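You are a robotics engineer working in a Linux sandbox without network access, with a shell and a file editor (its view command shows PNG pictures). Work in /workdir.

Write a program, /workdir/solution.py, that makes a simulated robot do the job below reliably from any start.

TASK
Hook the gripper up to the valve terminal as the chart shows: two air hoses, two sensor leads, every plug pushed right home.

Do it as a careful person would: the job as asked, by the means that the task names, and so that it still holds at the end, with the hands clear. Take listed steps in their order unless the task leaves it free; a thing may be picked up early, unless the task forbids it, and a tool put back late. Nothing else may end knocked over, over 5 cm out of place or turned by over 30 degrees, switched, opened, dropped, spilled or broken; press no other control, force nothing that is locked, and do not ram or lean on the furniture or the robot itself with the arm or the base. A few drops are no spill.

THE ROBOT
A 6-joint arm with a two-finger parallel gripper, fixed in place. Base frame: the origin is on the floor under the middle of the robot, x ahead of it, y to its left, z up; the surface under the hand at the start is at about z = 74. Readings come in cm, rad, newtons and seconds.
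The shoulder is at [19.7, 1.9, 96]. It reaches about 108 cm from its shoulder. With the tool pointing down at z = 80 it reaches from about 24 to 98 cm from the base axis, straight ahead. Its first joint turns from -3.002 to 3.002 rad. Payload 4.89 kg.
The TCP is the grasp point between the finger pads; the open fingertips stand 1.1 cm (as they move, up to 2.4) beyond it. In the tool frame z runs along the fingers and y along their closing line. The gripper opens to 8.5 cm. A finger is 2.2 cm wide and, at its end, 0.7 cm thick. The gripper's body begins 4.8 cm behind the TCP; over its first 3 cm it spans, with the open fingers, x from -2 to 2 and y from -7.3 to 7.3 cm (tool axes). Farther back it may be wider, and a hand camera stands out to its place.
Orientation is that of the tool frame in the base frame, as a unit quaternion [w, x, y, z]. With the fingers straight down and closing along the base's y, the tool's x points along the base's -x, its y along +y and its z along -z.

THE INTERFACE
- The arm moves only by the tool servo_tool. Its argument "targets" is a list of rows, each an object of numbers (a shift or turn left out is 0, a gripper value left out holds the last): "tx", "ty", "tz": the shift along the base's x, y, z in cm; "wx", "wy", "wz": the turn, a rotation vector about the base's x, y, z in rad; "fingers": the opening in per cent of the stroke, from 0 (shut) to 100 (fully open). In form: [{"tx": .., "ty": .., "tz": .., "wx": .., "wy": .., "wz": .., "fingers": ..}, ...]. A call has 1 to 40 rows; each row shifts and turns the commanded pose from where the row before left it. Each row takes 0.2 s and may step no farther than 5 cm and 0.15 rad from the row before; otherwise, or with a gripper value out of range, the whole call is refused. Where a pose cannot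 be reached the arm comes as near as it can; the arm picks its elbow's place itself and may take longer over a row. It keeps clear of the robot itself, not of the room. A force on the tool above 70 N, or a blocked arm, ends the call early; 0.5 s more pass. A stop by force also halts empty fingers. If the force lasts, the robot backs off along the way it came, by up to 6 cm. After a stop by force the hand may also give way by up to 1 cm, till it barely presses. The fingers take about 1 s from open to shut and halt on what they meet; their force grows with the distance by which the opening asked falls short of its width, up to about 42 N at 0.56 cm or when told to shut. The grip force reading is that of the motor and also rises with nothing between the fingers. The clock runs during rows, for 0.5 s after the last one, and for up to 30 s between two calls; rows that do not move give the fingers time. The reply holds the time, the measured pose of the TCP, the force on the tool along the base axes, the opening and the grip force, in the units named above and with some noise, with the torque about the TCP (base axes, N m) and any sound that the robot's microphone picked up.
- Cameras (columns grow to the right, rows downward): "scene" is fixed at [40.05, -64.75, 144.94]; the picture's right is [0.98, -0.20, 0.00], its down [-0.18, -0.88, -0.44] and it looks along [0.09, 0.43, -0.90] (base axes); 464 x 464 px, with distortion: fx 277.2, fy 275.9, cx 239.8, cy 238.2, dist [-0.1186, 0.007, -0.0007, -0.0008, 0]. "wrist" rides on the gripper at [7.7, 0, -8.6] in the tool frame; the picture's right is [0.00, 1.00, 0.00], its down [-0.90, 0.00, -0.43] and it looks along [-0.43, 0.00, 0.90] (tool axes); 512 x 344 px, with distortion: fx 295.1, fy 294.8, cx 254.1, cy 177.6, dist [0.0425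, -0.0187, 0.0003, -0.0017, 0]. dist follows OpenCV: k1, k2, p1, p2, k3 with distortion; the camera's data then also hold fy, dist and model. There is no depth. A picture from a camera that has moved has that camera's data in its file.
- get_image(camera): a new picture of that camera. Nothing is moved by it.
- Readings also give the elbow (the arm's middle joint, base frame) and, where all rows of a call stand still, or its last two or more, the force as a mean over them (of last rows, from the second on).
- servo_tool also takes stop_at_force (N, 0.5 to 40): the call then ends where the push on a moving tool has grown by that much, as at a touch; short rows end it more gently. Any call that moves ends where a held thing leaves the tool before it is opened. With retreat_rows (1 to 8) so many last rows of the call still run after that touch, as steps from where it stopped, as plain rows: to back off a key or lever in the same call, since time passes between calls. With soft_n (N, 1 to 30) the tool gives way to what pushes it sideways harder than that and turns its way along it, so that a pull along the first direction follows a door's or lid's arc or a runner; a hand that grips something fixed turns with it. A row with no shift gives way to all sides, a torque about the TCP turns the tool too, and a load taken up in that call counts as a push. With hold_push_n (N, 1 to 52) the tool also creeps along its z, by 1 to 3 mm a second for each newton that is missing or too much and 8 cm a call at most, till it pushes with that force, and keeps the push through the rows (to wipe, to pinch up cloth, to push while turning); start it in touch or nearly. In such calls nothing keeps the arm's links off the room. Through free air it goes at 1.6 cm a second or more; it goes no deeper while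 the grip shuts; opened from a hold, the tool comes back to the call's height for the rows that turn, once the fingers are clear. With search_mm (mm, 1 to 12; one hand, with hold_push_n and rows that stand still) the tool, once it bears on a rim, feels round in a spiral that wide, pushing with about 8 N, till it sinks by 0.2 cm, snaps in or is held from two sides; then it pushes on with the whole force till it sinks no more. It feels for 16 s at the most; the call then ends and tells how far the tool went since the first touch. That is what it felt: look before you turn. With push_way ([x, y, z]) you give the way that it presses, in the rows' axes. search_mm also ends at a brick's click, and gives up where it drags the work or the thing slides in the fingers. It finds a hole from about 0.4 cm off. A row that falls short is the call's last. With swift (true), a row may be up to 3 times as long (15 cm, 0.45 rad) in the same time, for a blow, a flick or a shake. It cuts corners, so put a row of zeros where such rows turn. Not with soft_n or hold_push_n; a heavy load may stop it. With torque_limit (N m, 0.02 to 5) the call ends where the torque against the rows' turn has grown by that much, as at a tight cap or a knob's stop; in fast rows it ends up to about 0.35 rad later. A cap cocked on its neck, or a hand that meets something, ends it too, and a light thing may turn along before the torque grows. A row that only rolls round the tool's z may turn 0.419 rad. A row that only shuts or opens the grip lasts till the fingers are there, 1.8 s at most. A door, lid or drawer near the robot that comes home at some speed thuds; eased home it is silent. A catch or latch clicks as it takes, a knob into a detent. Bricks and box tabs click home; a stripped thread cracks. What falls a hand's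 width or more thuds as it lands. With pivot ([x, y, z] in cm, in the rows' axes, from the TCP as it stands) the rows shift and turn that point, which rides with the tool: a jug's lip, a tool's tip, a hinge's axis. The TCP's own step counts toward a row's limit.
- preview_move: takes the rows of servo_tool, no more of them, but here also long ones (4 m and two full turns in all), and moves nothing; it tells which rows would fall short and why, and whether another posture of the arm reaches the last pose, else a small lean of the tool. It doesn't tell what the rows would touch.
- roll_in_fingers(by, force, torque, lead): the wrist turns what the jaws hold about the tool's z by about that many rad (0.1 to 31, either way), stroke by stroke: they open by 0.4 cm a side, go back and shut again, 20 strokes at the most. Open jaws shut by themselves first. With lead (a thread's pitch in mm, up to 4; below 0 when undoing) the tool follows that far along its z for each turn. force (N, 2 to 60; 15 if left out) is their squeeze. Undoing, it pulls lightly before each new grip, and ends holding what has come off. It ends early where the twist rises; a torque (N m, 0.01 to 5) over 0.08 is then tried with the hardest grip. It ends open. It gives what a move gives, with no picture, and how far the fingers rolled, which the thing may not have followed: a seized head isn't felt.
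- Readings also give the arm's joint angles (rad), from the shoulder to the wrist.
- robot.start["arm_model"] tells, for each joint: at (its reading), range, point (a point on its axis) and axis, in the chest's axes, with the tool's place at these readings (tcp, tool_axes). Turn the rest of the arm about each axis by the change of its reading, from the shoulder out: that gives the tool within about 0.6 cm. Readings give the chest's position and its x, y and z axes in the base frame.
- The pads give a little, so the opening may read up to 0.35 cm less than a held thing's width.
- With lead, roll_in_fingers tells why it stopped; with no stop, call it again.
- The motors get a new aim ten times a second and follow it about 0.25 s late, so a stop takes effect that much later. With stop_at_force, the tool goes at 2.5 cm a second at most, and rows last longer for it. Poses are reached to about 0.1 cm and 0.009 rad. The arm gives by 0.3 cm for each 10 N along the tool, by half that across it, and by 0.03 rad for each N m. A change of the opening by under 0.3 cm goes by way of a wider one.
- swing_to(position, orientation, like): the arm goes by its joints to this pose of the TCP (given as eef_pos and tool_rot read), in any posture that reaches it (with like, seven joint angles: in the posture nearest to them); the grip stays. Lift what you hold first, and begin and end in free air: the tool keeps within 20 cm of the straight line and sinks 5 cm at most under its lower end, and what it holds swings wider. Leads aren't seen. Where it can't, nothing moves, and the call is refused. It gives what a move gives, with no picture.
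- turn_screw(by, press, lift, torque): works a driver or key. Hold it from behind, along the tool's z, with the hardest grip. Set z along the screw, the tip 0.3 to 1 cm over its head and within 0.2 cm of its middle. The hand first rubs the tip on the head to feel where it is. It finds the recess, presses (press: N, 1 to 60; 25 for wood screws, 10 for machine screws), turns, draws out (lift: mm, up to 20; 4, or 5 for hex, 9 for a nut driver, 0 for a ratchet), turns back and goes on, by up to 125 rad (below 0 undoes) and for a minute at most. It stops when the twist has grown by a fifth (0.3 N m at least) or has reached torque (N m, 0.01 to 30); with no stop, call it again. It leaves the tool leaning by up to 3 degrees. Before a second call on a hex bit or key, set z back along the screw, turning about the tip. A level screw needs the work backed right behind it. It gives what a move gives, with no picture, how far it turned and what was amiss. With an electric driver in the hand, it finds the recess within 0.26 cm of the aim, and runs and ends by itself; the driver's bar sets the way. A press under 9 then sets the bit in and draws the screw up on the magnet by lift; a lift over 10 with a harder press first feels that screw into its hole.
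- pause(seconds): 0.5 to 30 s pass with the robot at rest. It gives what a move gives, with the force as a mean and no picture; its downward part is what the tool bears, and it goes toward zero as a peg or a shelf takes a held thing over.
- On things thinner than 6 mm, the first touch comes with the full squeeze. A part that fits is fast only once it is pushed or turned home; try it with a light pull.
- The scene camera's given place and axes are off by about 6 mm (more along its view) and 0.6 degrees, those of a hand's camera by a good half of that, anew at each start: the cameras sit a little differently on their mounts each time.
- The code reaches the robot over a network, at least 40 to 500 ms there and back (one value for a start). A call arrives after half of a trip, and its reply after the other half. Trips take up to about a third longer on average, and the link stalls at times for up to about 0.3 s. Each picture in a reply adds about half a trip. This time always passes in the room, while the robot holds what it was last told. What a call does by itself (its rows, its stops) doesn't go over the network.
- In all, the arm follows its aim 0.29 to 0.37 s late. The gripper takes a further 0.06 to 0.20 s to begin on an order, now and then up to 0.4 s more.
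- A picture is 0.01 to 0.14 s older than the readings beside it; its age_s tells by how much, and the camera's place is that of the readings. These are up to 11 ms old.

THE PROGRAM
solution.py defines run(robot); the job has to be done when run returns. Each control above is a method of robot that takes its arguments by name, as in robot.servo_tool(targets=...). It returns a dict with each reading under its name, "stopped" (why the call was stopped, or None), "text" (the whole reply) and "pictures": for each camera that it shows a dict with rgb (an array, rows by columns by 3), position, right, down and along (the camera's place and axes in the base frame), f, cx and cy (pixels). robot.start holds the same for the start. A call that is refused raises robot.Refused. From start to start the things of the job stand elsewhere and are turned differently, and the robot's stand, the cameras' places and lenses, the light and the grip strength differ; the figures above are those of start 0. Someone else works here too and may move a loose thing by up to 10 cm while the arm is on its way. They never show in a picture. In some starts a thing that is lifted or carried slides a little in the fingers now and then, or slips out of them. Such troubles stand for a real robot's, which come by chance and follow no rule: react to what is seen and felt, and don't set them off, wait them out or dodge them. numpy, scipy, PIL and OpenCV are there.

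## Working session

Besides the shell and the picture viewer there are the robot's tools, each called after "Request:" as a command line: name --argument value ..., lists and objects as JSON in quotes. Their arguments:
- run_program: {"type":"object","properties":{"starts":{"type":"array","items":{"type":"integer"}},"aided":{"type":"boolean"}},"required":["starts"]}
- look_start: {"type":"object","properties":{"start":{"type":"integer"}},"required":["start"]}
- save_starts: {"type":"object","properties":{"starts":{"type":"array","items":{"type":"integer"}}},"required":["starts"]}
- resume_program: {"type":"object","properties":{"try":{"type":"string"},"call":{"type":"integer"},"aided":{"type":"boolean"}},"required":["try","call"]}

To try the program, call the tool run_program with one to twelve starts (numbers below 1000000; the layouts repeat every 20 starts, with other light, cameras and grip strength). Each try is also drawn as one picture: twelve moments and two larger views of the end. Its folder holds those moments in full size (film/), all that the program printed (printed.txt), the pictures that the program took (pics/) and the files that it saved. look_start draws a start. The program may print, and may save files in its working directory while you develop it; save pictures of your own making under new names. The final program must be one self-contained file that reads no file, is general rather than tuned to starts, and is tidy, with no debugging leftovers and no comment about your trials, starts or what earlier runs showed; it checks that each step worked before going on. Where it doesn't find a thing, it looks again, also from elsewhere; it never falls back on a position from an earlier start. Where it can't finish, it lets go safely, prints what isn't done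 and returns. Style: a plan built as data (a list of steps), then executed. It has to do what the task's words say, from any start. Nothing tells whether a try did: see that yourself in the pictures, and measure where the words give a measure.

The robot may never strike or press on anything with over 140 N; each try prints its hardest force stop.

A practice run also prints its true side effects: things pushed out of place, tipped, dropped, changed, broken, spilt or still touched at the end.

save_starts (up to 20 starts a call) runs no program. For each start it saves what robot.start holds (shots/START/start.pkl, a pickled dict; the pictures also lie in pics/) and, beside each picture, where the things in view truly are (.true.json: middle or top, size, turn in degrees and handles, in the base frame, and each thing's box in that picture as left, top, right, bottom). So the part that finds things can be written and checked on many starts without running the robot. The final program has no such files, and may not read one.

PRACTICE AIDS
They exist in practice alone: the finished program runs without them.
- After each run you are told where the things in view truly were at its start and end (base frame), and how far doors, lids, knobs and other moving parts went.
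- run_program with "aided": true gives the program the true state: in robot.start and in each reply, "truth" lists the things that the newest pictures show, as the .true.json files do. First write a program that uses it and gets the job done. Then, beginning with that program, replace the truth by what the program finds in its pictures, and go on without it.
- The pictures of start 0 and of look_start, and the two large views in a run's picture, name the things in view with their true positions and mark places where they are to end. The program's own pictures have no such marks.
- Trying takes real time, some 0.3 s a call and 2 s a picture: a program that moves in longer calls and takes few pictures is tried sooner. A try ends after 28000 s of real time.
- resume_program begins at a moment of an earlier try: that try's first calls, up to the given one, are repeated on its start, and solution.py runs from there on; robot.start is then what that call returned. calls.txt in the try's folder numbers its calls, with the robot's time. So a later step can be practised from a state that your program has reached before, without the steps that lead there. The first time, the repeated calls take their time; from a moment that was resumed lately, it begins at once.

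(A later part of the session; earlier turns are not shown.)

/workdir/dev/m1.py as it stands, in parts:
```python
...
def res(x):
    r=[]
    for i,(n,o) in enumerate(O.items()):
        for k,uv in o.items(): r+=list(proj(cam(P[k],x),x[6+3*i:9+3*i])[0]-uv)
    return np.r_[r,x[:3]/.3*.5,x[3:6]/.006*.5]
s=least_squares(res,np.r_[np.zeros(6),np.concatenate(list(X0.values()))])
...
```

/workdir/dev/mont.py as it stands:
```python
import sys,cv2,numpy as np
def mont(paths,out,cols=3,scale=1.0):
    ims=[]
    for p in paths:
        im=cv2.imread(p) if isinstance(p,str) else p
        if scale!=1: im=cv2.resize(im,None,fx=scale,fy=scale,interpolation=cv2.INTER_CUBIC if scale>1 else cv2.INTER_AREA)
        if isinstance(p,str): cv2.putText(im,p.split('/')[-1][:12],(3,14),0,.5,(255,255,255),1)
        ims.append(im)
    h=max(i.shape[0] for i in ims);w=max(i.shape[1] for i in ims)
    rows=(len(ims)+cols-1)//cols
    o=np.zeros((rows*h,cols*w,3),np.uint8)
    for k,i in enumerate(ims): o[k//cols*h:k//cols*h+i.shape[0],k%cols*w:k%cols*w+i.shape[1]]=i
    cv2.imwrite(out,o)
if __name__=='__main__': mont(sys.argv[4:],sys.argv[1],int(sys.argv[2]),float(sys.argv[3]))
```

```bash
cd /workdir/dev; sed -i 's|return np.r_\[r,x\[:3\]/.3\*.5,x\[3:6\]/.006\*.5\]|return np.r_[r,x[:3]/.3*.5,x[3:6]/.006*.5,(x[8::3]-78.5)*20]|' m1.py; python3 m1.py | tail -16
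cd /workdir; cat > solution.py <<'EOF'
import numpy as np, pickle
from scipy.spatial.transform import Rotation as Rot
def pose(h,t):
    h,t=np.radians(h),np.radians(t)
    R=np.array([[-np.cos(t),0,np.sin(t)],[0,1,0],[-np.sin(t),0,-np.cos(t)]])
    return Rot.from_euler('z',h).as_matrix()@R
def vec(h): return np.array([np.cos(np.radians(h)),np.sin(np.radians(h)),0])
Z=np.array([0,0,1.])
def run(robot):
    st={'r':robot.start}
    def cur():
        q=st['r']['tool_rot']; return np.array(st['r']['eef_pos']),Rot.from_quat([q[1],q[2],q[3],q[0]]).as_matrix()
    def rep(tag):
        r=st['r']; print(tag,r['t'],r['eef_pos'],r['force'],r.get('mean force'),r['wrist_torque'],r['grip_width'],r['grip_force'],r['stopped'],[ (k,v) for k,v in r.items() if k not in ('text','t','eef_pos','tool_rot','force','mean force','wrist_torque','grip_width','grip_force','joint angles','elbow','chest position','chest axes','stopped','pictures','truth',"joints allow a turn about the tool's z of")])
        print('    ',[l for l in r['text'].split('\n') if l.split(':')[0] not in ('t','eef_pos','tool_rot','force','mean force','wrist_torque','grip_width','grip_force','joint angles','elbow','chest position','chest axes',"joints allow a turn about the tool's z of")])
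    def go(p,R,f=None,step=4,still=1,**kw):
        p0,R0=cur(); d=np.array(p)-p0; w=Rot.from_matrix(R@R0.T).as_rotvec()
        n=int(max(np.linalg.norm(d)/step,np.linalg.norm(w)/.12))+1
        row=dict(zip(['tx','ty','tz','wx','wy','wz'],map(float,np.r_[d,w]/n)))
        if f is not None: row['fingers']=f
        r=st['r']=robot.servo_tool(targets=[row]*n+[{}]*still,**kw); rep('go')
    def pic(name='red plug'):
        r=robot.get_image(camera='wrist')
        p,R=cur()
        out=[t for t in r.get('truth',[]) if t['name']==name]
        for t in out: print('   truth',t['centre'],t['yaw'],t['tilt'],'in tool',((np.array(t['centre'])-p)@R).round(2))
        return out
    def job(c,h,port,name):
        T=12; R=pose(h,T); c=np.array(c)
        g=c-vec(h)*0.4
        tcp=g-R[:,2]*1.9; tcp[2]=74+2.38*np.cos(np.radians(T))+1.1*np.sin(np.radians(T))+.1
        go(tcp+Z*6,R,35); pic(name)
        go(tcp,R,step=1.5); pic(name)
        st['r']=robot.servo_tool(targets=[{'fingers':0}]); rep('shut'); pic(name)
        p,R=cur(); inh=(c-p)@R
        go(tcp+Z*5,R,step=2); pic(name)
        a=vec(-45); R=pose(-45,T); home=np.array(port)-a*1.5-R@inh
        go(home-a*5,R,step=2); pic(name)
        go(home-a*2.2,R,step=2); pic(name)
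        go(home-a*1.7,R,step=2); pic(name)
        st['r']=robot.servo_tool(targets=[{}]*5,hold_push_n=20,push_way=list(a),search_mm=5); rep('search'); pic(name)
        print('home was',home)
        go(cur()[0]-a*.3,cur()[1],step=.1,stop_at_force=8);pic(name)
        st['r']=robot.servo_tool(targets=[{'fingers':28}]); rep('open'); pic(name)
        go(cur()[0]+Z*8-a*2,R); pic(name)
        go(cur()[0]+Z*15-a*6,pose(-45,0),100); return pic(name)
    o=job([31.9,-44.1,74.7],-18,[45.70,-45.38,78.5],'red plug')
    t=min(o,key=lambda t:t['centre'][2])
    job(t['centre'],t['yaw']+90,[52.6,-38.45,78.5],'red plug')
EOF
```

```text
S1 [ 60.31 -30.68  78.3 ] [array([-1. ,  0.5]), array([ 1. , -0.5]), array([1.8, 0.1])]
[ 0.03589031  0.20268865  0.03893734  0.00267711  0.00424218 -0.00057937] 0.26955945527082603
[[ 38.18 -53.12  78.51]
 [ 40.71 -50.55  78.5 ]
 [ 43.27 -48.03  78.49]
 [ 45.77 -45.47  78.51]
 [ 52.69 -38.56  78.52]
 [ 55.27 -35.99  78.5 ]
 [ 57.8  -33.46  78.5 ]
 [ 60.36 -30.89  78.5 ]]
[3.60684326 3.58706491 3.5797624  9.77989638 3.64181714 3.5727179
 3.63143246]
[0.06203347 0.03108909 0.03883206 0.00091988 0.00076649 0.00156559
 0.06415659 0.06939925 0.02222342]
[ 41.98270365 -49.29371261  78.50057563] -44.756717924351605
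[ 56.52668425 -34.72583223  78.50042636] -45.050552987474475
```

Request:
run_program --starts '[0]' --aided true

```text
start 0: the program ran to its end; ended at 64 s after 48 calls; force stops 1, the hardest at 86 N; side effects: none; picture: runs/005_start0/film.png
truly, at the start (base frame, cm): yellow sensor lead middle [59.4, -18.4, 74.3]; yellow plug middle [72.4, -23.4, 74.6], turned -121.0 degrees; yellow plug middle [69.9, -27.5, 74.6], turned -121.0 degrees; blue air hose middle [38.5, -17.7, 74.3]; blue plug middle [50.2, -20.5, 74.7], turned -115.0 degrees; blue plug middle [48.2, -24.9, 74.7], turned -115.0 degrees; red air hose middle [21.6, -38.1, 74.3]; red plug middle [33.4, -39.5, 74.7], turned -108.0 degrees; red plug middle [31.9, -44.1, 74.7], turned -108.0 degrees; green sensor lead middle [23.6, -52.9, 74.3]; green plug middle [30.0, -65.4, 74.6], turned -163.0 degrees; green plug middle [25.4, -66.8, 74.6], turned -163.0 degrees
truly, at the end (base frame, cm): yellow sensor lead middle [59.4, -18.4, 74.3]; yellow plug middle [72.4, -23.4, 74.6], turned -121.0 degrees; yellow plug middle [69.9, -27.5, 74.6], turned -121.0 degrees; blue air hose middle [38.5, -17.7, 74.3]; blue plug middle [50.2, -20.5, 74.7], turned -115.0 degrees; blue plug middle [48.2, -24.9, 74.7], turned -115.0 degrees; red air hose middle [41.8, -30.7, 74.5]; red plug middle [51.3, -36.3, 74.7], turned -134.0 degrees; red plug middle [52.8, -34.4, 74.8], turned -94.0 degrees; green sensor lead middle [23.6, -52.9, 74.3]; green plug middle [30.0, -65.4, 74.6], turned -163.0 degrees; green plug middle [25.4, -66.8, 74.6], turned -163.0 degrees; hook-up chart middle [72.9, -56.5, 92.8], turned -146.0 degrees
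 -140.0 88 in tool [-0.5 -0.2  2.2]
   truth [51.8, -41.3, 82.6] -110.0 89 in tool [-6.82  3.6  -0.38]
go 37.2 [49.1, -35.48, 80.46] [0.6, 0.0, -0.3] None [0.0, -0.01, -0.02] 1.43 41.5 None [('stops so far', '1, the hardest at 86 N')]
     ['stops so far: 1, the hardest at 86 N']
   truth [49.7, -36.1, 78.4] -134.0 87 in tool [-0.42  0.01  2.19]
   truth [51.6, -36.9, 81.9] -121.0 98 in tool [-3.    0.78 -0.84]
go 38.5 [49.59, -35.6, 80.47] [-0.1, -0.1, -0.9] None [-0.03, -0.03, 0.01] 1.43 41.6 None [('stops so far', '1, the hardest at 86 N')]
     ['stops so far: 1, the hardest at 86 N']
   truth [50.2, -36.3, 78.4] -133.0 87 in tool [-0.47 -0.05  2.22]
   truth [52.1, -37.1, 81.9] -121.0 100 in tool [-3.07  0.71 -0.81]
search 56.2 [50.0, -35.63, 79.88] [-4.4, 5.1, 0.4] [-4.67, 6.29, -0.76] [-0.06, -0.07, 0.03] 1.43 42.0 None [('the tool went since the first touch', [0.28, 0.05, -0.46]), ('stops so far', '1, the hardest at 86 N')]
     ['the tool went since the first touch: [0.28, 0.05, -0.46]', 'stops so far: 1, the hardest at 86 N']
   truth [50.6, -36.3, 77.9] -133.0 87 in tool [-0.46 -0.    2.13]
   truth [52.1, -37.2, 81.8] -139.0 110 in tool [-2.95  0.31 -1.33]
home was [ 50.85739797 -36.79906785  80.4519053 ]
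go 58.1 [49.93, -35.51, 79.9] [-0.2, -0.1, -2.1] None [-0.04, 0.02, 0.01] 1.43 41.7 None [('stops so far', '1, the hardest at 86 N')]
     ['stops so far: 1, the hardest at 86 N']
   truth [50.5, -36.2, 77.9] -133.0 87 in tool [-0.45 -0.04  2.14]
   truth [52.2, -37.1, 81.7] -130.0 110 in tool [-3.05  0.43 -1.2 ]
open 59.5 [49.93, -35.51, 79.91] [0.4, 0.7, 1.1] [0.14, 0.02, 0.01] [-0.01, 0.01, -0.02] 2.38 0.0 None [('stops so far', '1, the hardest at 86 N')]
     ['stops so far: 1, the hardest at 86 N']
   truth [51.3, -36.3, 74.7] -134.0 90 in tool [-0.4   0.54  5.4 ]
   truth [52.8, -34.4, 74.8] -94.0 84 in tool [-0.17  2.94  5.19]
go 61.2 [48.56, -34.18, 88.07] [-0.3, 0.1, -0.4] None [0.05, 0.0, 0.0] 2.38 0.1 None [('stops so far', '1, the hardest at 86 N')]
     ['stops so far: 1, the hardest at 86 N']
   truth [51.3, -36.3, 74.7] -134.0 90 in tool [-0.51  0.51 13.79]
   truth [52.8, -34.4, 74.8] -94.0 84 in tool [-0.25  2.91 13.62]
go 63.4 [44.26, -29.83, 102.97] [-0.4, 0.2, 0.7] None [-0.01, -0.02, 0.0] 8.51 0.0 None [('stops so far', '1, the hardest at 86 N')]
     ['stops so far: 1, the hardest at 86 N']
   truth [51.3, -36.3, 74.7] -134.0 90 in tool [-9.57  0.36 28.26]
   truth [52.8, -34.4, 74.8] -94.0 84 in tool [-9.29  2.76 28.17]
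```

```bash
cd /workdir; head -62 runs/005_start0/printed.txt | cut -c1-220;  ls runs/005_start0/pics/*wrist.png | tail -n +2 | head -16 | xargs python3 dev/mont.py v/a.png 4 0.9
```

```text
go 2.4 [30.92, -43.88, 82.59] [-0.5, -0.3, 0.1] None [0.0, -0.02, -0.01] 3.01 0.1 None []
     []
   truth [33.4, -39.5, 74.7] -108.0 90 in tool [0.66 4.94 7.92]
   truth [31.9, -44.1, 74.7] -108.0 90 in tool [0.66 0.1  7.93]
go 4.3 [31.33, -43.92, 76.81] [0.5, 0.6, -0.2] None [0.01, -0.04, -0.03] 3.01 0.0 None []
     []
   truth [33.4, -39.5, 74.7] -108.0 90 in tool [-0.15  4.85  2.18]
   truth [31.9, -44.1, 74.7] -108.0 90 in tool [-0.15  0.01  2.19]
shut 6.0 [31.32, -43.92, 76.81] [0.0, -0.1, -0.2] [0.09, 0.1, 0.03] [0.0, -0.02, 0.04] 1.6 42.5 None []
     []
   truth [33.4, -39.5, 74.7] -108.0 90 in tool [-0.16  4.85  2.18]
   truth [31.9, -44.1, 74.7] -107.0 90 in tool [-0.16  0.01  2.19]
go 7.8 [31.15, -43.87, 81.54] [-0.1, 0.4, 0.1] None [0.0, 0.0, -0.02] 1.6 42.1 None []
     []
   truth [33.4, -39.5, 74.7] -108.0 90 in tool [0.65 4.86 6.85]
   truth [31.8, -44.1, 79.4] -107.0 90 in tool [-0.23 -0.01  2.24]
go 10.1 [40.85, -40.27, 80.58] [-0.4, 0.3, -0.2] None [0.02, 0.0, 0.0] 1.48 41.8 None []
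     []
   truth [39.6, -39.8, 74.7] -133.0 90 in tool [ 2.43 -0.55  5.49]
   truth [41.3, -40.7, 78.3] -134.0 92 in tool [-0.13  0.01  2.36]
go 11.6 [42.69, -42.28, 80.58] [0.1, 0.0, 0.0] None [0.02, -0.02, 0.01] 1.48 41.4 None []
     []
   truth [41.7, -41.6, 74.8] -144.0 90 in tool [ 2.36 -0.22  5.41]
   truth [43.1, -42.7, 78.3] -135.0 92 in tool [-0.1  -0.01  2.35]
go 12.9 [42.89, -42.75, 80.66] [-0.5, 0.2, -0.4] None [-0.02, -0.02, -0.02] 1.48 41.7 None []
     []
   truth [41.8, -41.6, 74.8] -145.0 90 in tool [2.77 0.04 5.4 ]
   truth [43.4, -43.1, 78.4] -135.0 92 in tool [-0.12  0.11  2.34]
search 18.0 [44.45, -44.36, 80.81] [-1.9, 1.0, 0.2] [-4.35, 3.35, 0.92] [0.0, 0.04, -0.03] 1.45 41.9 stopped in row 5: it sank and bears again, or is held from two sides; the commanded pose is now the measured one [('the
     ['the tool went since the first touch: [0.72, -0.7, 0.13]', 'heard: snap', 'stopped in row 5: it sank and bears again, or is held from two sides; the commanded pose is now the measured one']
   truth [43.6, -42.4, 74.8] -147.0 90 in tool [2.89 0.81 5.63]
   truth [44.8, -44.7, 78.5] -134.0 89 in tool [-0.13  0.03  2.36]
home was [ 44.20161616 -43.89763237  80.60984853]
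go 20.0 [44.43, -44.35, 80.79] [5.8, -3.1, -2.2] None [-0.1, -0.09, 0.02] 1.45 41.8 None []
     []
   truth [43.6, -42.4, 74.8] -147.0 90 in tool [2.9 0.8 5.6]
   truth [44.8, -44.7, 78.5] -134.0 89 in tool [-0.14  0.03  2.34]
open 22.4 [44.43, -44.35, 80.79] [0.4, 0.2, 0.3] [-0.01, 0.05, -0.1] [-0.03, 0.04, -0.02] 2.42 0.1 None []
     []
   truth [43.6, -42.4, 74.8] -147.0 90 in tool [2.9 0.8 5.6]
   truth [44.8, -44.7, 78.5] -134.0 89 in tool [-0.14  0.03  2.34]
go 24.1 [43.04, -42.79, 88.89] [-0.4, -0.1, -0.6] None [-0.01, -0.02, 0.01] 2.42 0.2 None []
     []
   truth [43.6, -42.4, 74.8] -147.0 90 in tool [ 2.8   0.68 13.81]
   truth [44.8, -44.7, 78.5] -134.0 89 in tool [-0.39 -0.1  10.7 ]
go 26.3 [38.67, -38.58, 103.8] [0.2, 0.4, 1.2] None [0.01, 0.01, 0.0] 8.52 0.0 None []
     []
   truth [43.6, -42.4, 74.8] -147.0 90 in tool [-6.3   0.82 28.98]
   truth [44.8, -44.7, 78.5] -134.0 89 in tool [-8.76  0.03 25.27]
go 28.6 [43.24, -41.73, 82.65] [0.4, 0.1, -0.8] None [0.0, -0.01, 0.01] 2.96 0.0 None []
     []
   truth [43.6, -42.4, 74.8] -147.0 90 in tool [ 0.89 -0.06  7.84]
   truth [44.8, -44.7, 78.5] -134.0 89 in tool [-2.4  -0.29  4.75]
go 30.5 [43.09, -41.67, 76.75] [-0.2, -0.2, 0.8] None [0.02, 0.0, 0.01] 2.96 0.0 None []
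     []
   truth [43.7, -42.4, 74.8] -148.0 90 in tool [-0.51  0.11  2.1 ]
   truth [44.8, -44.7, 78.5] -135.0 91 in tool [-3.76 -0.23 -0.98]
shut 32.1 [43.05, -41.68, 76.75] [-2.0, -0.5, 0.4] [-1.28, -0.19, 0.33] [0.01, -0.03, 0.02] 1.43 41.7 None []
     []
   truth [43.6, -42.4, 74.8] -147.0 90 in tool [-0.47  0.06  2.1 ]
   truth [44.9, -44.6, 78.5] -138.0 91 in tool [-3.75 -0.05 -0.99]
go 33.8 [42.9, -41.28, 80.25] [-6.6, 4.8, -30.7] None [0.65, 0.25, 0.09] 1.43 42.1 None []
```

View /workdir/v/a.png

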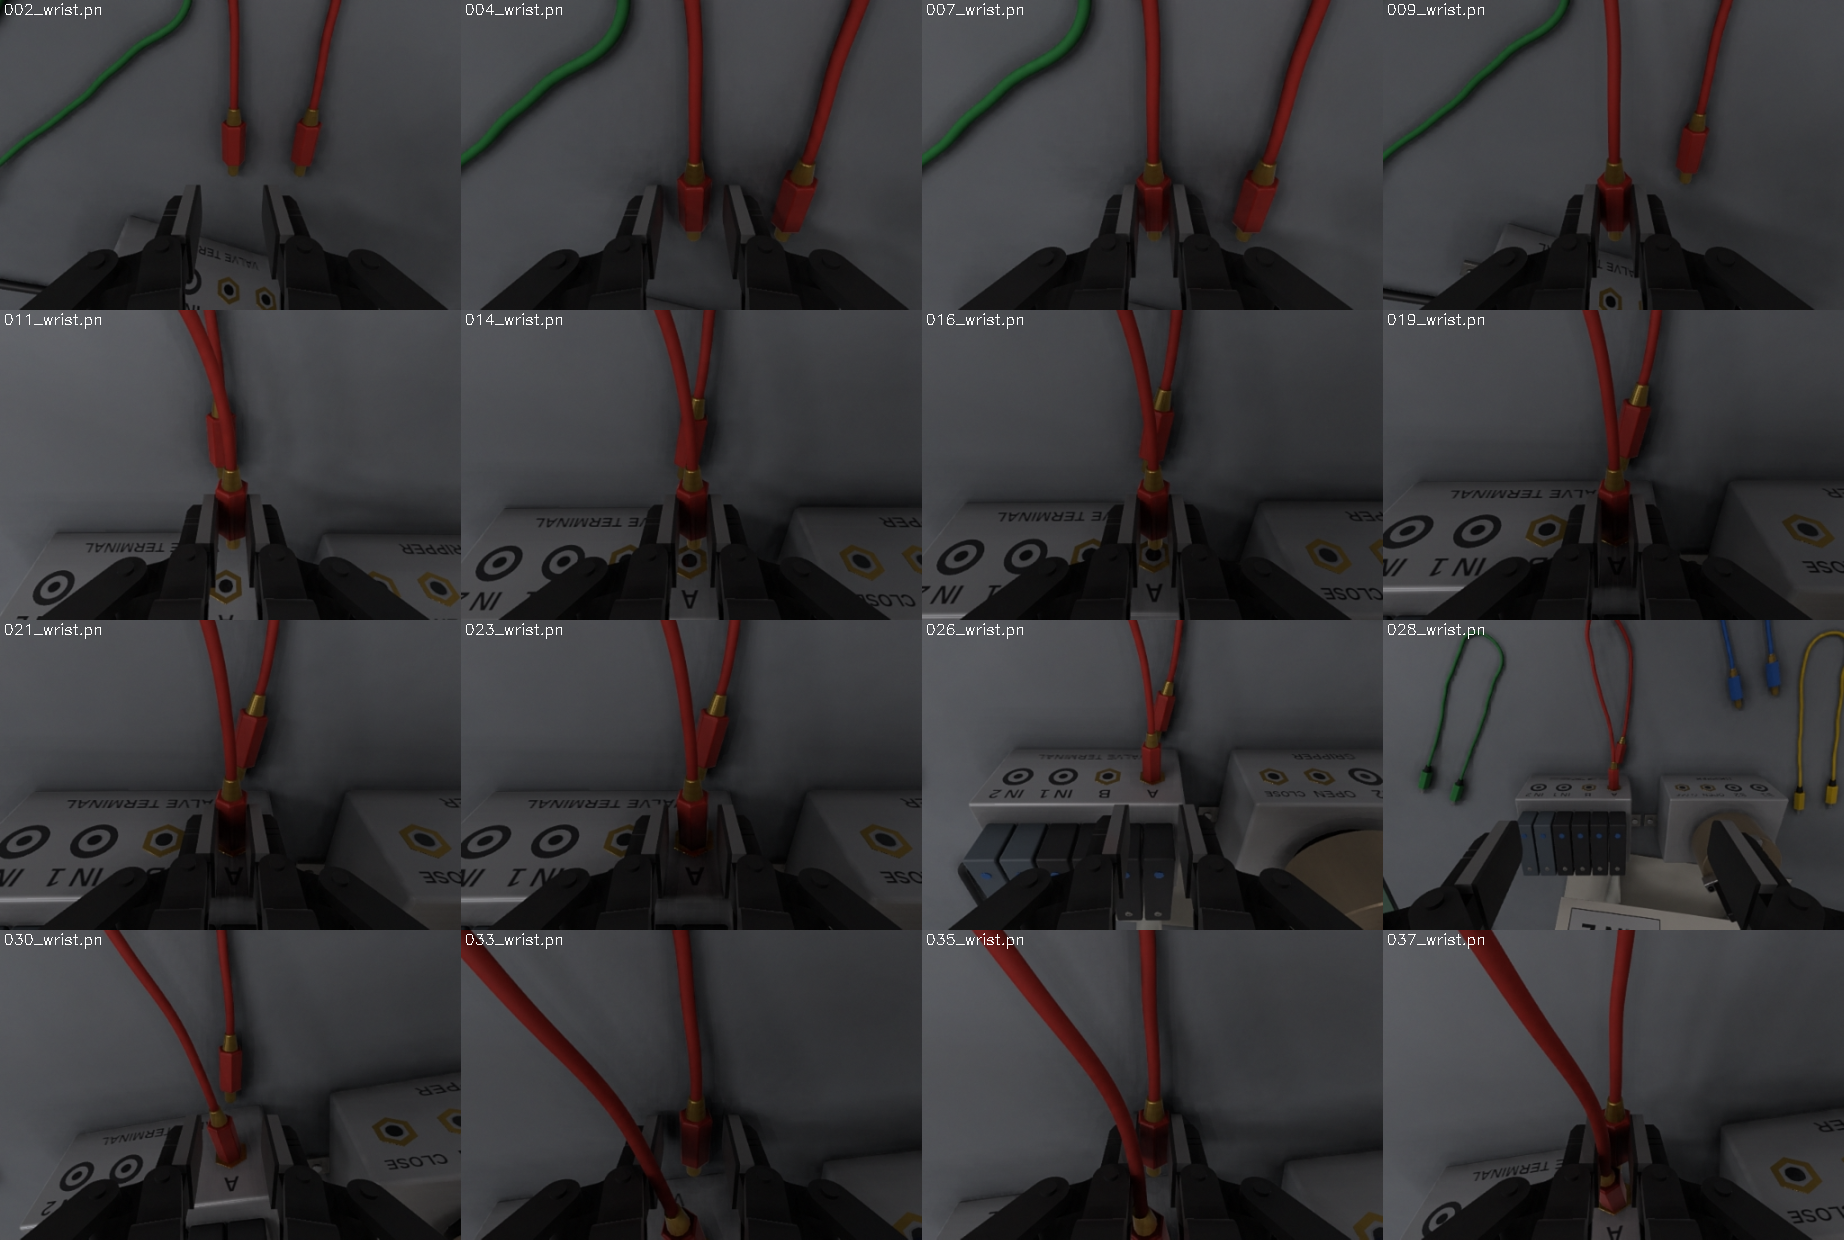

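View /workdir/runs/005_start0/film.png

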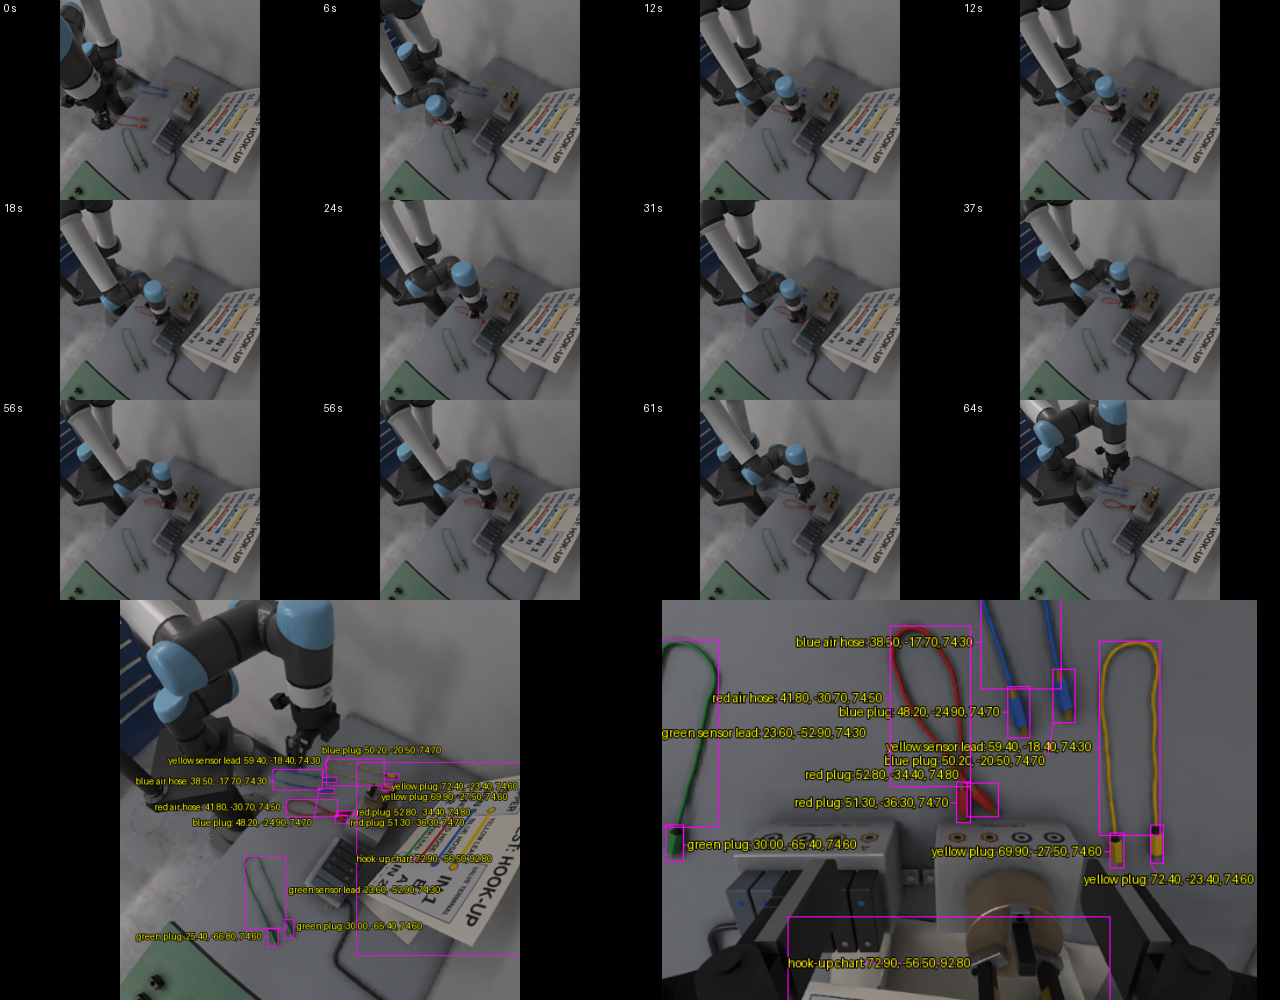

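```bash
cd /workdir; cat > dev/exp_head.py <<'EOF'
import numpy as np, pickle
from scipy.spatial.transform import Rotation as Rot
def pose(h,t):
    h,t=np.radians(h),np.radians(t)
    R=np.array([[-np.cos(t),0,np.sin(t)],[0,1,0],[-np.sin(t),0,-np.cos(t)]])
    return Rot.from_euler('z',h).as_matrix()@R
def vec(h): return np.array([np.cos(np.radians(h)),np.sin(np.radians(h)),0])
Z=np.array([0,0,1.]); A=vec(-45); L=vec(45)
STD=('t','eef_pos','tool_rot','force','mean force','wrist_torque','grip_width','grip_force','joint angles','elbow','chest position','chest axes',"joints allow a turn about the tool's z of")
class B:
    def __init__(s,robot): s.robot=robot; s.r=robot.start
    def cur(s):
        q=s.r['tool_rot']; return np.array(s.r['eef_pos']),Rot.from_quat([q[1],q[2],q[3],q[0]]).as_matrix()
    def rep(s,tag):
        r=s.r; print(tag,r['t'],r['eef_pos'],r['force'],r.get('mean force'),r['grip_width'],[l for l in r['text'].split('\n') if l.split(':')[0] not in STD])
    def go(s,p,R=None,f=None,step=4,still=1,rep=False,**kw):
        p0,R0=s.cur(); R=R0 if R is None else R; d=np.array(p)-p0; w=Rot.from_matrix(R@R0.T).as_rotvec()
        n=int(max(np.linalg.norm(d)/step,np.linalg.norm(w)/.12))+1
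        row=dict(zip(['tx','ty','tz','wx','wy','wz'],map(float,np.r_[d,w]/n)))
        if f is not None: row['fingers']=f
        s.r=s.robot.servo_tool(targets=[row]*n+[{}]*still,**kw)
        if rep or s.r['stopped']: s.rep('go')
    def by(s,d,**kw): s.go(s.cur()[0]+d,**kw)
    def pic(s,name,cam='scene',tag=''):
        r=s.robot.get_image(camera=cam); p,R=s.cur()
        out=[t for t in r.get('truth',[]) if t['name']==name+' plug']
        print('  ',tag,'tcp a,l,z',round(p@A,1),round(p@L,1),round(p[2],1),' | '.join(f"a {np.array(t['centre'])@A:.1f} l {np.array(t['centre'])@L:.1f} z {t['centre'][2]} h {(t['yaw']+135+180)%360-180} t {t['tilt']}" for t in out))
        return out
    def pick(s,c,h,T=12,back=.4):
        R=pose(h,T); c=np.array(c); g=c-vec(h)*back
        tcp=g-R[:,2]*1.9; tcp[2]=74+2.38*np.cos(np.radians(T))+1.1*np.sin(np.radians(T))+.05
        s.go(tcp+Z*8,R,35); s.go(tcp,R,step=1.5); s.r=s.robot.servo_tool(targets=[{'fingers':0}]); s.rep('shut')
        p,R=s.cur(); s.inh=(c-p)@R; s.T=T
    def insert(s,port,a=A):
        R=pose(-45,s.T); home=np.array(port)-a*1.3-R@s.inh
        s.go(home-a*4,R,step=2); s.go(home-a*1.6,R,step=1)
        s.r=s.robot.servo_tool(targets=[{}]*5,hold_push_n=20,push_way=list(a),search_mm=5); s.rep('search')
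    def release(s):
        s.r=s.robot.servo_tool(targets=[{'fingers':28}]); s.by(Z*10-A*2)
EOF
cat dev/exp_head.py > solution.py; cat >> solution.py <<'EOF'
def run(robot):
    b=B(robot)
    for name,c,h,side in [('green',[30,-65.4,74.65],-73,1),('red',[33.4,-39.5,74.7],-18,1)]:
        b.pick(c,h); b.pic(name)
        b.by(Z*4); b.pic(name,tag='up')
        p=b.cur()[0]; b.go(p-A*(p@A-52),pose(-45,12),step=2); b.pic(name,tag='turned')
        for i in range(5):
            b.by(Z*5,step=2,still=3); b.pic(name,tag='up')
        b.pic(name,'wrist')
        for i in range(5):
            b.by(-Z*5,step=2,still=3); b.pic(name,tag='down')
        for i in range(2):
            b.by(L*8,step=2); b.pic(name,tag='left')
        b.by(A*5,step=2); b.pic(name,tag='fwd')
        b.by(-A*5,step=2); b.pic(name,tag='back')
        for i in range(2):
            b.by(-L*8,step=2); b.pic(name,tag='right')
        b.by(-Z*3.8,step=2); b.release(); b.pic(name,'wrist')
EOF
```

```text
(no output)
```

Request:
run_program --starts '[0]' --aided true

```text
start 0: the program ran to its end; ended at 98 s after 90 calls; force stops 0; side effects: none; picture: runs/006_start0/film.png
truly, at the start (base frame, cm): yellow sensor lead middle [59.4, -18.4, 74.3]; yellow plug middle [72.4, -23.4, 74.6], turned -121.0 degrees; yellow plug middle [69.9, -27.5, 74.6], turned -121.0 degrees; blue air hose middle [38.5, -17.7, 74.3]; blue plug middle [50.2, -20.5, 74.7], turned -115.0 degrees; blue plug middle [48.2, -24.9, 74.7], turned -115.0 degrees; red air hose middle [21.6, -38.1, 74.3]; red plug middle [33.4, -39.5, 74.7], turned -108.0 degrees; red plug middle [31.9, -44.1, 74.7], turned -108.0 degrees; green sensor lead middle [23.6, -52.9, 74.3]; green plug middle [30.0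, -65.4, 74.6], turned -163.0 degrees; green plug middle [25.4, -66.8, 74.6], turned -163.0 degrees
truly, at the end (base frame, cm): yellow sensor lead middle [59.4, -18.4, 74.3]; yellow plug middle [72.4, -23.4, 74.6], turned -121.0 degrees; yellow plug middle [69.9, -27.5, 74.6], turned -121.0 degrees; blue air hose middle [38.5, -17.7, 74.3]; blue plug middle [50.2, -20.5, 74.7], turned -115.0 degrees; blue plug middle [48.2, -24.9, 74.7], turned -115.0 degrees; red air hose middle [24.1, -35.7, 74.3]; red plug middle [34.9, -41.2, 74.7], turned -129.0 degrees; red plug middle [32.0, -44.1, 74.7], turned -118.0 degrees; green sensor lead middle [19.8, -50.4, 74.6]; green plug middle [19.4, -55.0, 74.7], turned -134.0 degrees; green plug middle [25.0, -65.6, 74.6], turned -166.0 degrees; hook-up chart middle [72.9, -56.5, 92.8], turned -146.0 degrees
0.7 a 52.8 l -24.7 z 78.7 h 0.0 t 90 | a 64.1 l -28.8 z 74.6 h -30.0 t 90
    tcp a,l,z 50.2 -24.8 86.9 a 52.6 l -25.2 z 74.7 h 1.0 t 90 | a 64.1 l -28.7 z 74.6 h -31.0 t 90
shut 55.2 [32.5, -39.16, 76.62] [0.3, -0.5, 1.0] [-0.09, -0.72, 0.98] 1.59 []
    tcp a,l,z 50.7 -4.7 76.6 a 51.6 l -4.2 z 74.7 h 27.0 t 90 | a 53.7 l -8.6 z 74.7 h 27.0 t 90
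   up tcp a,l,z 50.7 -4.7 80.5 a 51.5 l -4.2 z 78.6 h 27.0 t 90 | a 53.7 l -8.6 z 74.7 h 27.0 t 90
   turned tcp a,l,z 51.9 -4.7 80.6 a 53.0 l -4.7 z 78.7 h 0.0 t 90 | a 53.7 l -8.5 z 74.7 h 23.0 t 90
go 60.8 [33.54, -40.1, 85.69] [0.0, 0.4, 0.0] [-0.23, 0.38, 0.07] 0.0 ['stopped in row 6: the held thing left the tool; the commanded pose is now the measured one']
   up tcp a,l,z 52.1 -4.6 85.7 a 53.9 l -4.5 z 74.7 h 6.0 t 90 | a 53.8 l -8.6 z 74.7 h 17.0 t 90
   up tcp a,l,z 52.0 -4.7 90.7 a 53.9 l -4.5 z 74.7 h 6.0 t 90 | a 53.8 l -8.6 z 74.7 h 17.0 t 90
   up tcp a,l,z 52.0 -4.5 95.7 a 53.9 l -4.5 z 74.7 h 6.0 t 90 | a 53.8 l -8.6 z 74.7 h 17.0 t 90
   up tcp a,l,z 52.0 -4.6 100.7 a 53.9 l -4.5 z 74.7 h 6.0 t 90 | a 53.8 l -8.6 z 74.7 h 17.0 t 90
   up tcp a,l,z 52.0 -4.7 105.7 a 53.9 l -4.5 z 74.7 h 6.0 t 90 | a 53.8 l -8.6 z 74.7 h 17.0 t 90
    tcp a,l,z 52.0 -4.7 105.7 a 53.9 l -4.5 z 74.7 h 6.0 t 90 | a 53.8 l -8.6 z 74.7 h 17.0 t 90
   down tcp a,l,z 52.0 -4.7 100.7 a 53.9 l -4.5 z 74.7 h 6.0 t 90 | a 53.8 l -8.6 z 74.7 h 17.0 t 90
   down tcp a,l,z 52.0 -4.7 95.6 a 53.9 l -4.5 z 74.7 h 6.0 t 90 | a 53.8 l -8.6 z 74.7 h 17.0 t 90
   down tcp a,l,z 52.1 -4.6 90.7 a 53.9 l -4.5 z 74.7 h 6.0 t 90 | a 53.8 l -8.6 z 74.7 h 17.0 t 90
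   down tcp a,l,z 52.2 -4.8 85.7 a 53.9 l -4.5 z 74.7 h 6.0 t 90 | a 53.8 l -8.6 z 74.7 h 17.0 t 90
   down tcp a,l,z 52.0 -4.6 80.7 a 53.9 l -4.5 z 74.7 h 6.0 t 90 | a 53.8 l -8.6 z 74.7 h 17.0 t 90
   left tcp a,l,z 52.0 3.3 80.6 a 53.9 l -4.5 z 74.7 h 6.0 t 90 | a 53.8 l -8.6 z 74.7 h 17.0 t 90
   left tcp a,l,z 52.0 11.4 80.6 a 53.9 l -4.5 z 74.7 h 6.0 t 90 | a 53.8 l -8.6 z 74.7 h 17.0 t 90
   fwd tcp a,l,z 57.0 11.4 80.6 a 53.9 l -4.5 z 74.7 h 6.0 t 90 | a 53.8 l -8.6 z 74.7 h 17.0 t 90
   back tcp a,l,z 52.0 11.4 80.6 a 53.9 l -4.5 z 74.7 h 6.0 t 90 | a 53.8 l -8.6 z 74.7 h 17.0 t 90
   right tcp a,l,z 52.2 3.3 80.6 a 53.9 l -4.5 z 74.7 h 6.0 t 90 | a 53.8 l -8.6 z 74.7 h 17.0 t 90
   right tcp a,l,z 52.0 -4.6 80.6 a 53.9 l -4.5 z 74.7 h 6.0 t 90 | a 53.8 l -8.6 z 74.7 h 17.0 t 90
    tcp a,l,z 50.0 -4.6 87.0 a 53.8 l -4.5 z 74.7 h 6.0 t 90 | a 53.8 l -8.6 z 74.7 h 17.0 t 90
```

```bash
cd /workdir; head -26 runs/006_start0/printed.txt | cut -c1-220
```

```text
shut 6.9 [29.61, -64.8, 76.72] [-1.2, -0.8, 0.4] [-0.16, 0.01, 0.21] 1.48 []
    tcp a,l,z 66.8 -24.9 76.7 a 67.4 l -25.2 z 74.7 h -28.0 t 90 | a 65.2 l -29.3 z 74.6 h -28.0 t 90
   up tcp a,l,z 66.7 -24.9 80.7 a 67.4 l -25.2 z 78.6 h -28.0 t 90 | a 65.2 l -29.3 z 74.6 h -28.0 t 90
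   turned tcp a,l,z 52.0 -24.8 80.7 a 52.8 l -24.7 z 78.6 h 0.0 t 90 | a 65.2 l -29.3 z 74.6 h -28.0 t 90
   up tcp a,l,z 52.0 -24.8 85.7 a 52.8 l -24.7 z 83.7 h 0.0 t 90 | a 65.2 l -29.3 z 74.6 h -29.0 t 90
   up tcp a,l,z 52.0 -24.8 90.8 a 52.8 l -24.7 z 88.7 h 0.0 t 90 | a 64.9 l -29.1 z 74.6 h -29.0 t 90
   up tcp a,l,z 52.0 -24.8 95.8 a 52.7 l -24.8 z 93.7 h 0.0 t 90 | a 64.6 l -29.8 z 74.6 h -17.0 t 90
   up tcp a,l,z 52.0 -24.9 100.8 a 52.8 l -24.9 z 98.7 h 0.0 t 90 | a 64.6 l -29.8 z 74.6 h -17.0 t 90
   up tcp a,l,z 52.1 -24.8 105.8 a 52.8 l -24.8 z 103.7 h 0.0 t 90 | a 64.3 l -30.6 z 74.7 h 166.0 t 90
    tcp a,l,z 52.1 -24.8 105.8 a 52.8 l -24.8 z 103.7 h 0.0 t 90 | a 64.3 l -30.6 z 74.7 h 166.0 t 90
   down tcp a,l,z 52.2 -24.8 100.7 a 53.0 l -24.8 z 98.7 h 0.0 t 90 | a 64.5 l -29.8 z 74.6 h -15.0 t 90
   down tcp a,l,z 52.1 -24.8 95.8 a 52.9 l -24.7 z 93.8 h 0.0 t 90 | a 64.5 l -29.8 z 74.6 h -15.0 t 90
   down tcp a,l,z 52.0 -24.8 90.8 a 52.8 l -24.7 z 88.7 h 0.0 t 90 | a 64.7 l -29.1 z 74.6 h -15.0 t 90
   down tcp a,l,z 52.1 -24.8 85.8 a 52.8 l -24.8 z 83.8 h 0.0 t 90 | a 64.7 l -29.1 z 74.6 h -15.0 t 90
   down tcp a,l,z 52.0 -24.8 80.8 a 52.8 l -24.8 z 78.8 h 0.0 t 90 | a 64.7 l -29.1 z 74.6 h -15.0 t 90
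   left tcp a,l,z 52.0 -16.8 80.7 a 52.8 l -16.8 z 78.6 h 0.0 t 90 | a 64.7 l -29.1 z 74.6 h -15.0 t 90
   left tcp a,l,z 52.0 -9.0 80.7 a 52.7 l -9.0 z 78.6 h 0.0 t 90 | a 64.9 l -27.7 z 74.6 h 146.0 t 90
   fwd tcp a,l,z 57.1 -8.9 80.8 a 57.8 l -8.9 z 78.7 h 0.0 t 90 | a 64.8 l -27.6 z 74.6 h 144.0 t 90
   back tcp a,l,z 52.0 -8.8 80.7 a 52.7 l -8.8 z 78.6 h 0.0 t 90 | a 64.8 l -27.6 z 74.6 h 144.0 t 90
   right tcp a,l,z 52.1 -16.8 80.7 a 52.8 l -16.8 z 78.6 h 0.0 t 90 | a 64.1 l -28.8 z 74.6 h -30.0 t 90
   right tcp a,l,z 52.1 -24.7 80.7 a 52.8 l -24.7 z 78.7 h 0.0 t 90 | a 64.1 l -28.8 z 74.6 h -30.0 t 90
    tcp a,l,z 50.2 -24.8 86.9 a 52.6 l -25.2 z 74.7 h 1.0 t 90 | a 64.1 l -28.7 z 74.6 h -31.0 t 90
shut 55.2 [32.5, -39.16, 76.62] [0.3, -0.5, 1.0] [-0.09, -0.72, 0.98] 1.59 []
    tcp a,l,z 50.7 -4.7 76.6 a 51.6 l -4.2 z 74.7 h 27.0 t 90 | a 53.7 l -8.6 z 74.7 h 27.0 t 90
   up tcp a,l,z 50.7 -4.7 80.5 a 51.5 l -4.2 z 78.6 h 27.0 t 90 | a 53.7 l -8.6 z 74.7 h 27.0 t 90
   turned tcp a,l,z 51.9 -4.7 80.6 a 53.0 l -4.7 z 78.7 h 0.0 t 90 | a 53.7 l -8.5 z 74.7 h 23.0 t 90
```

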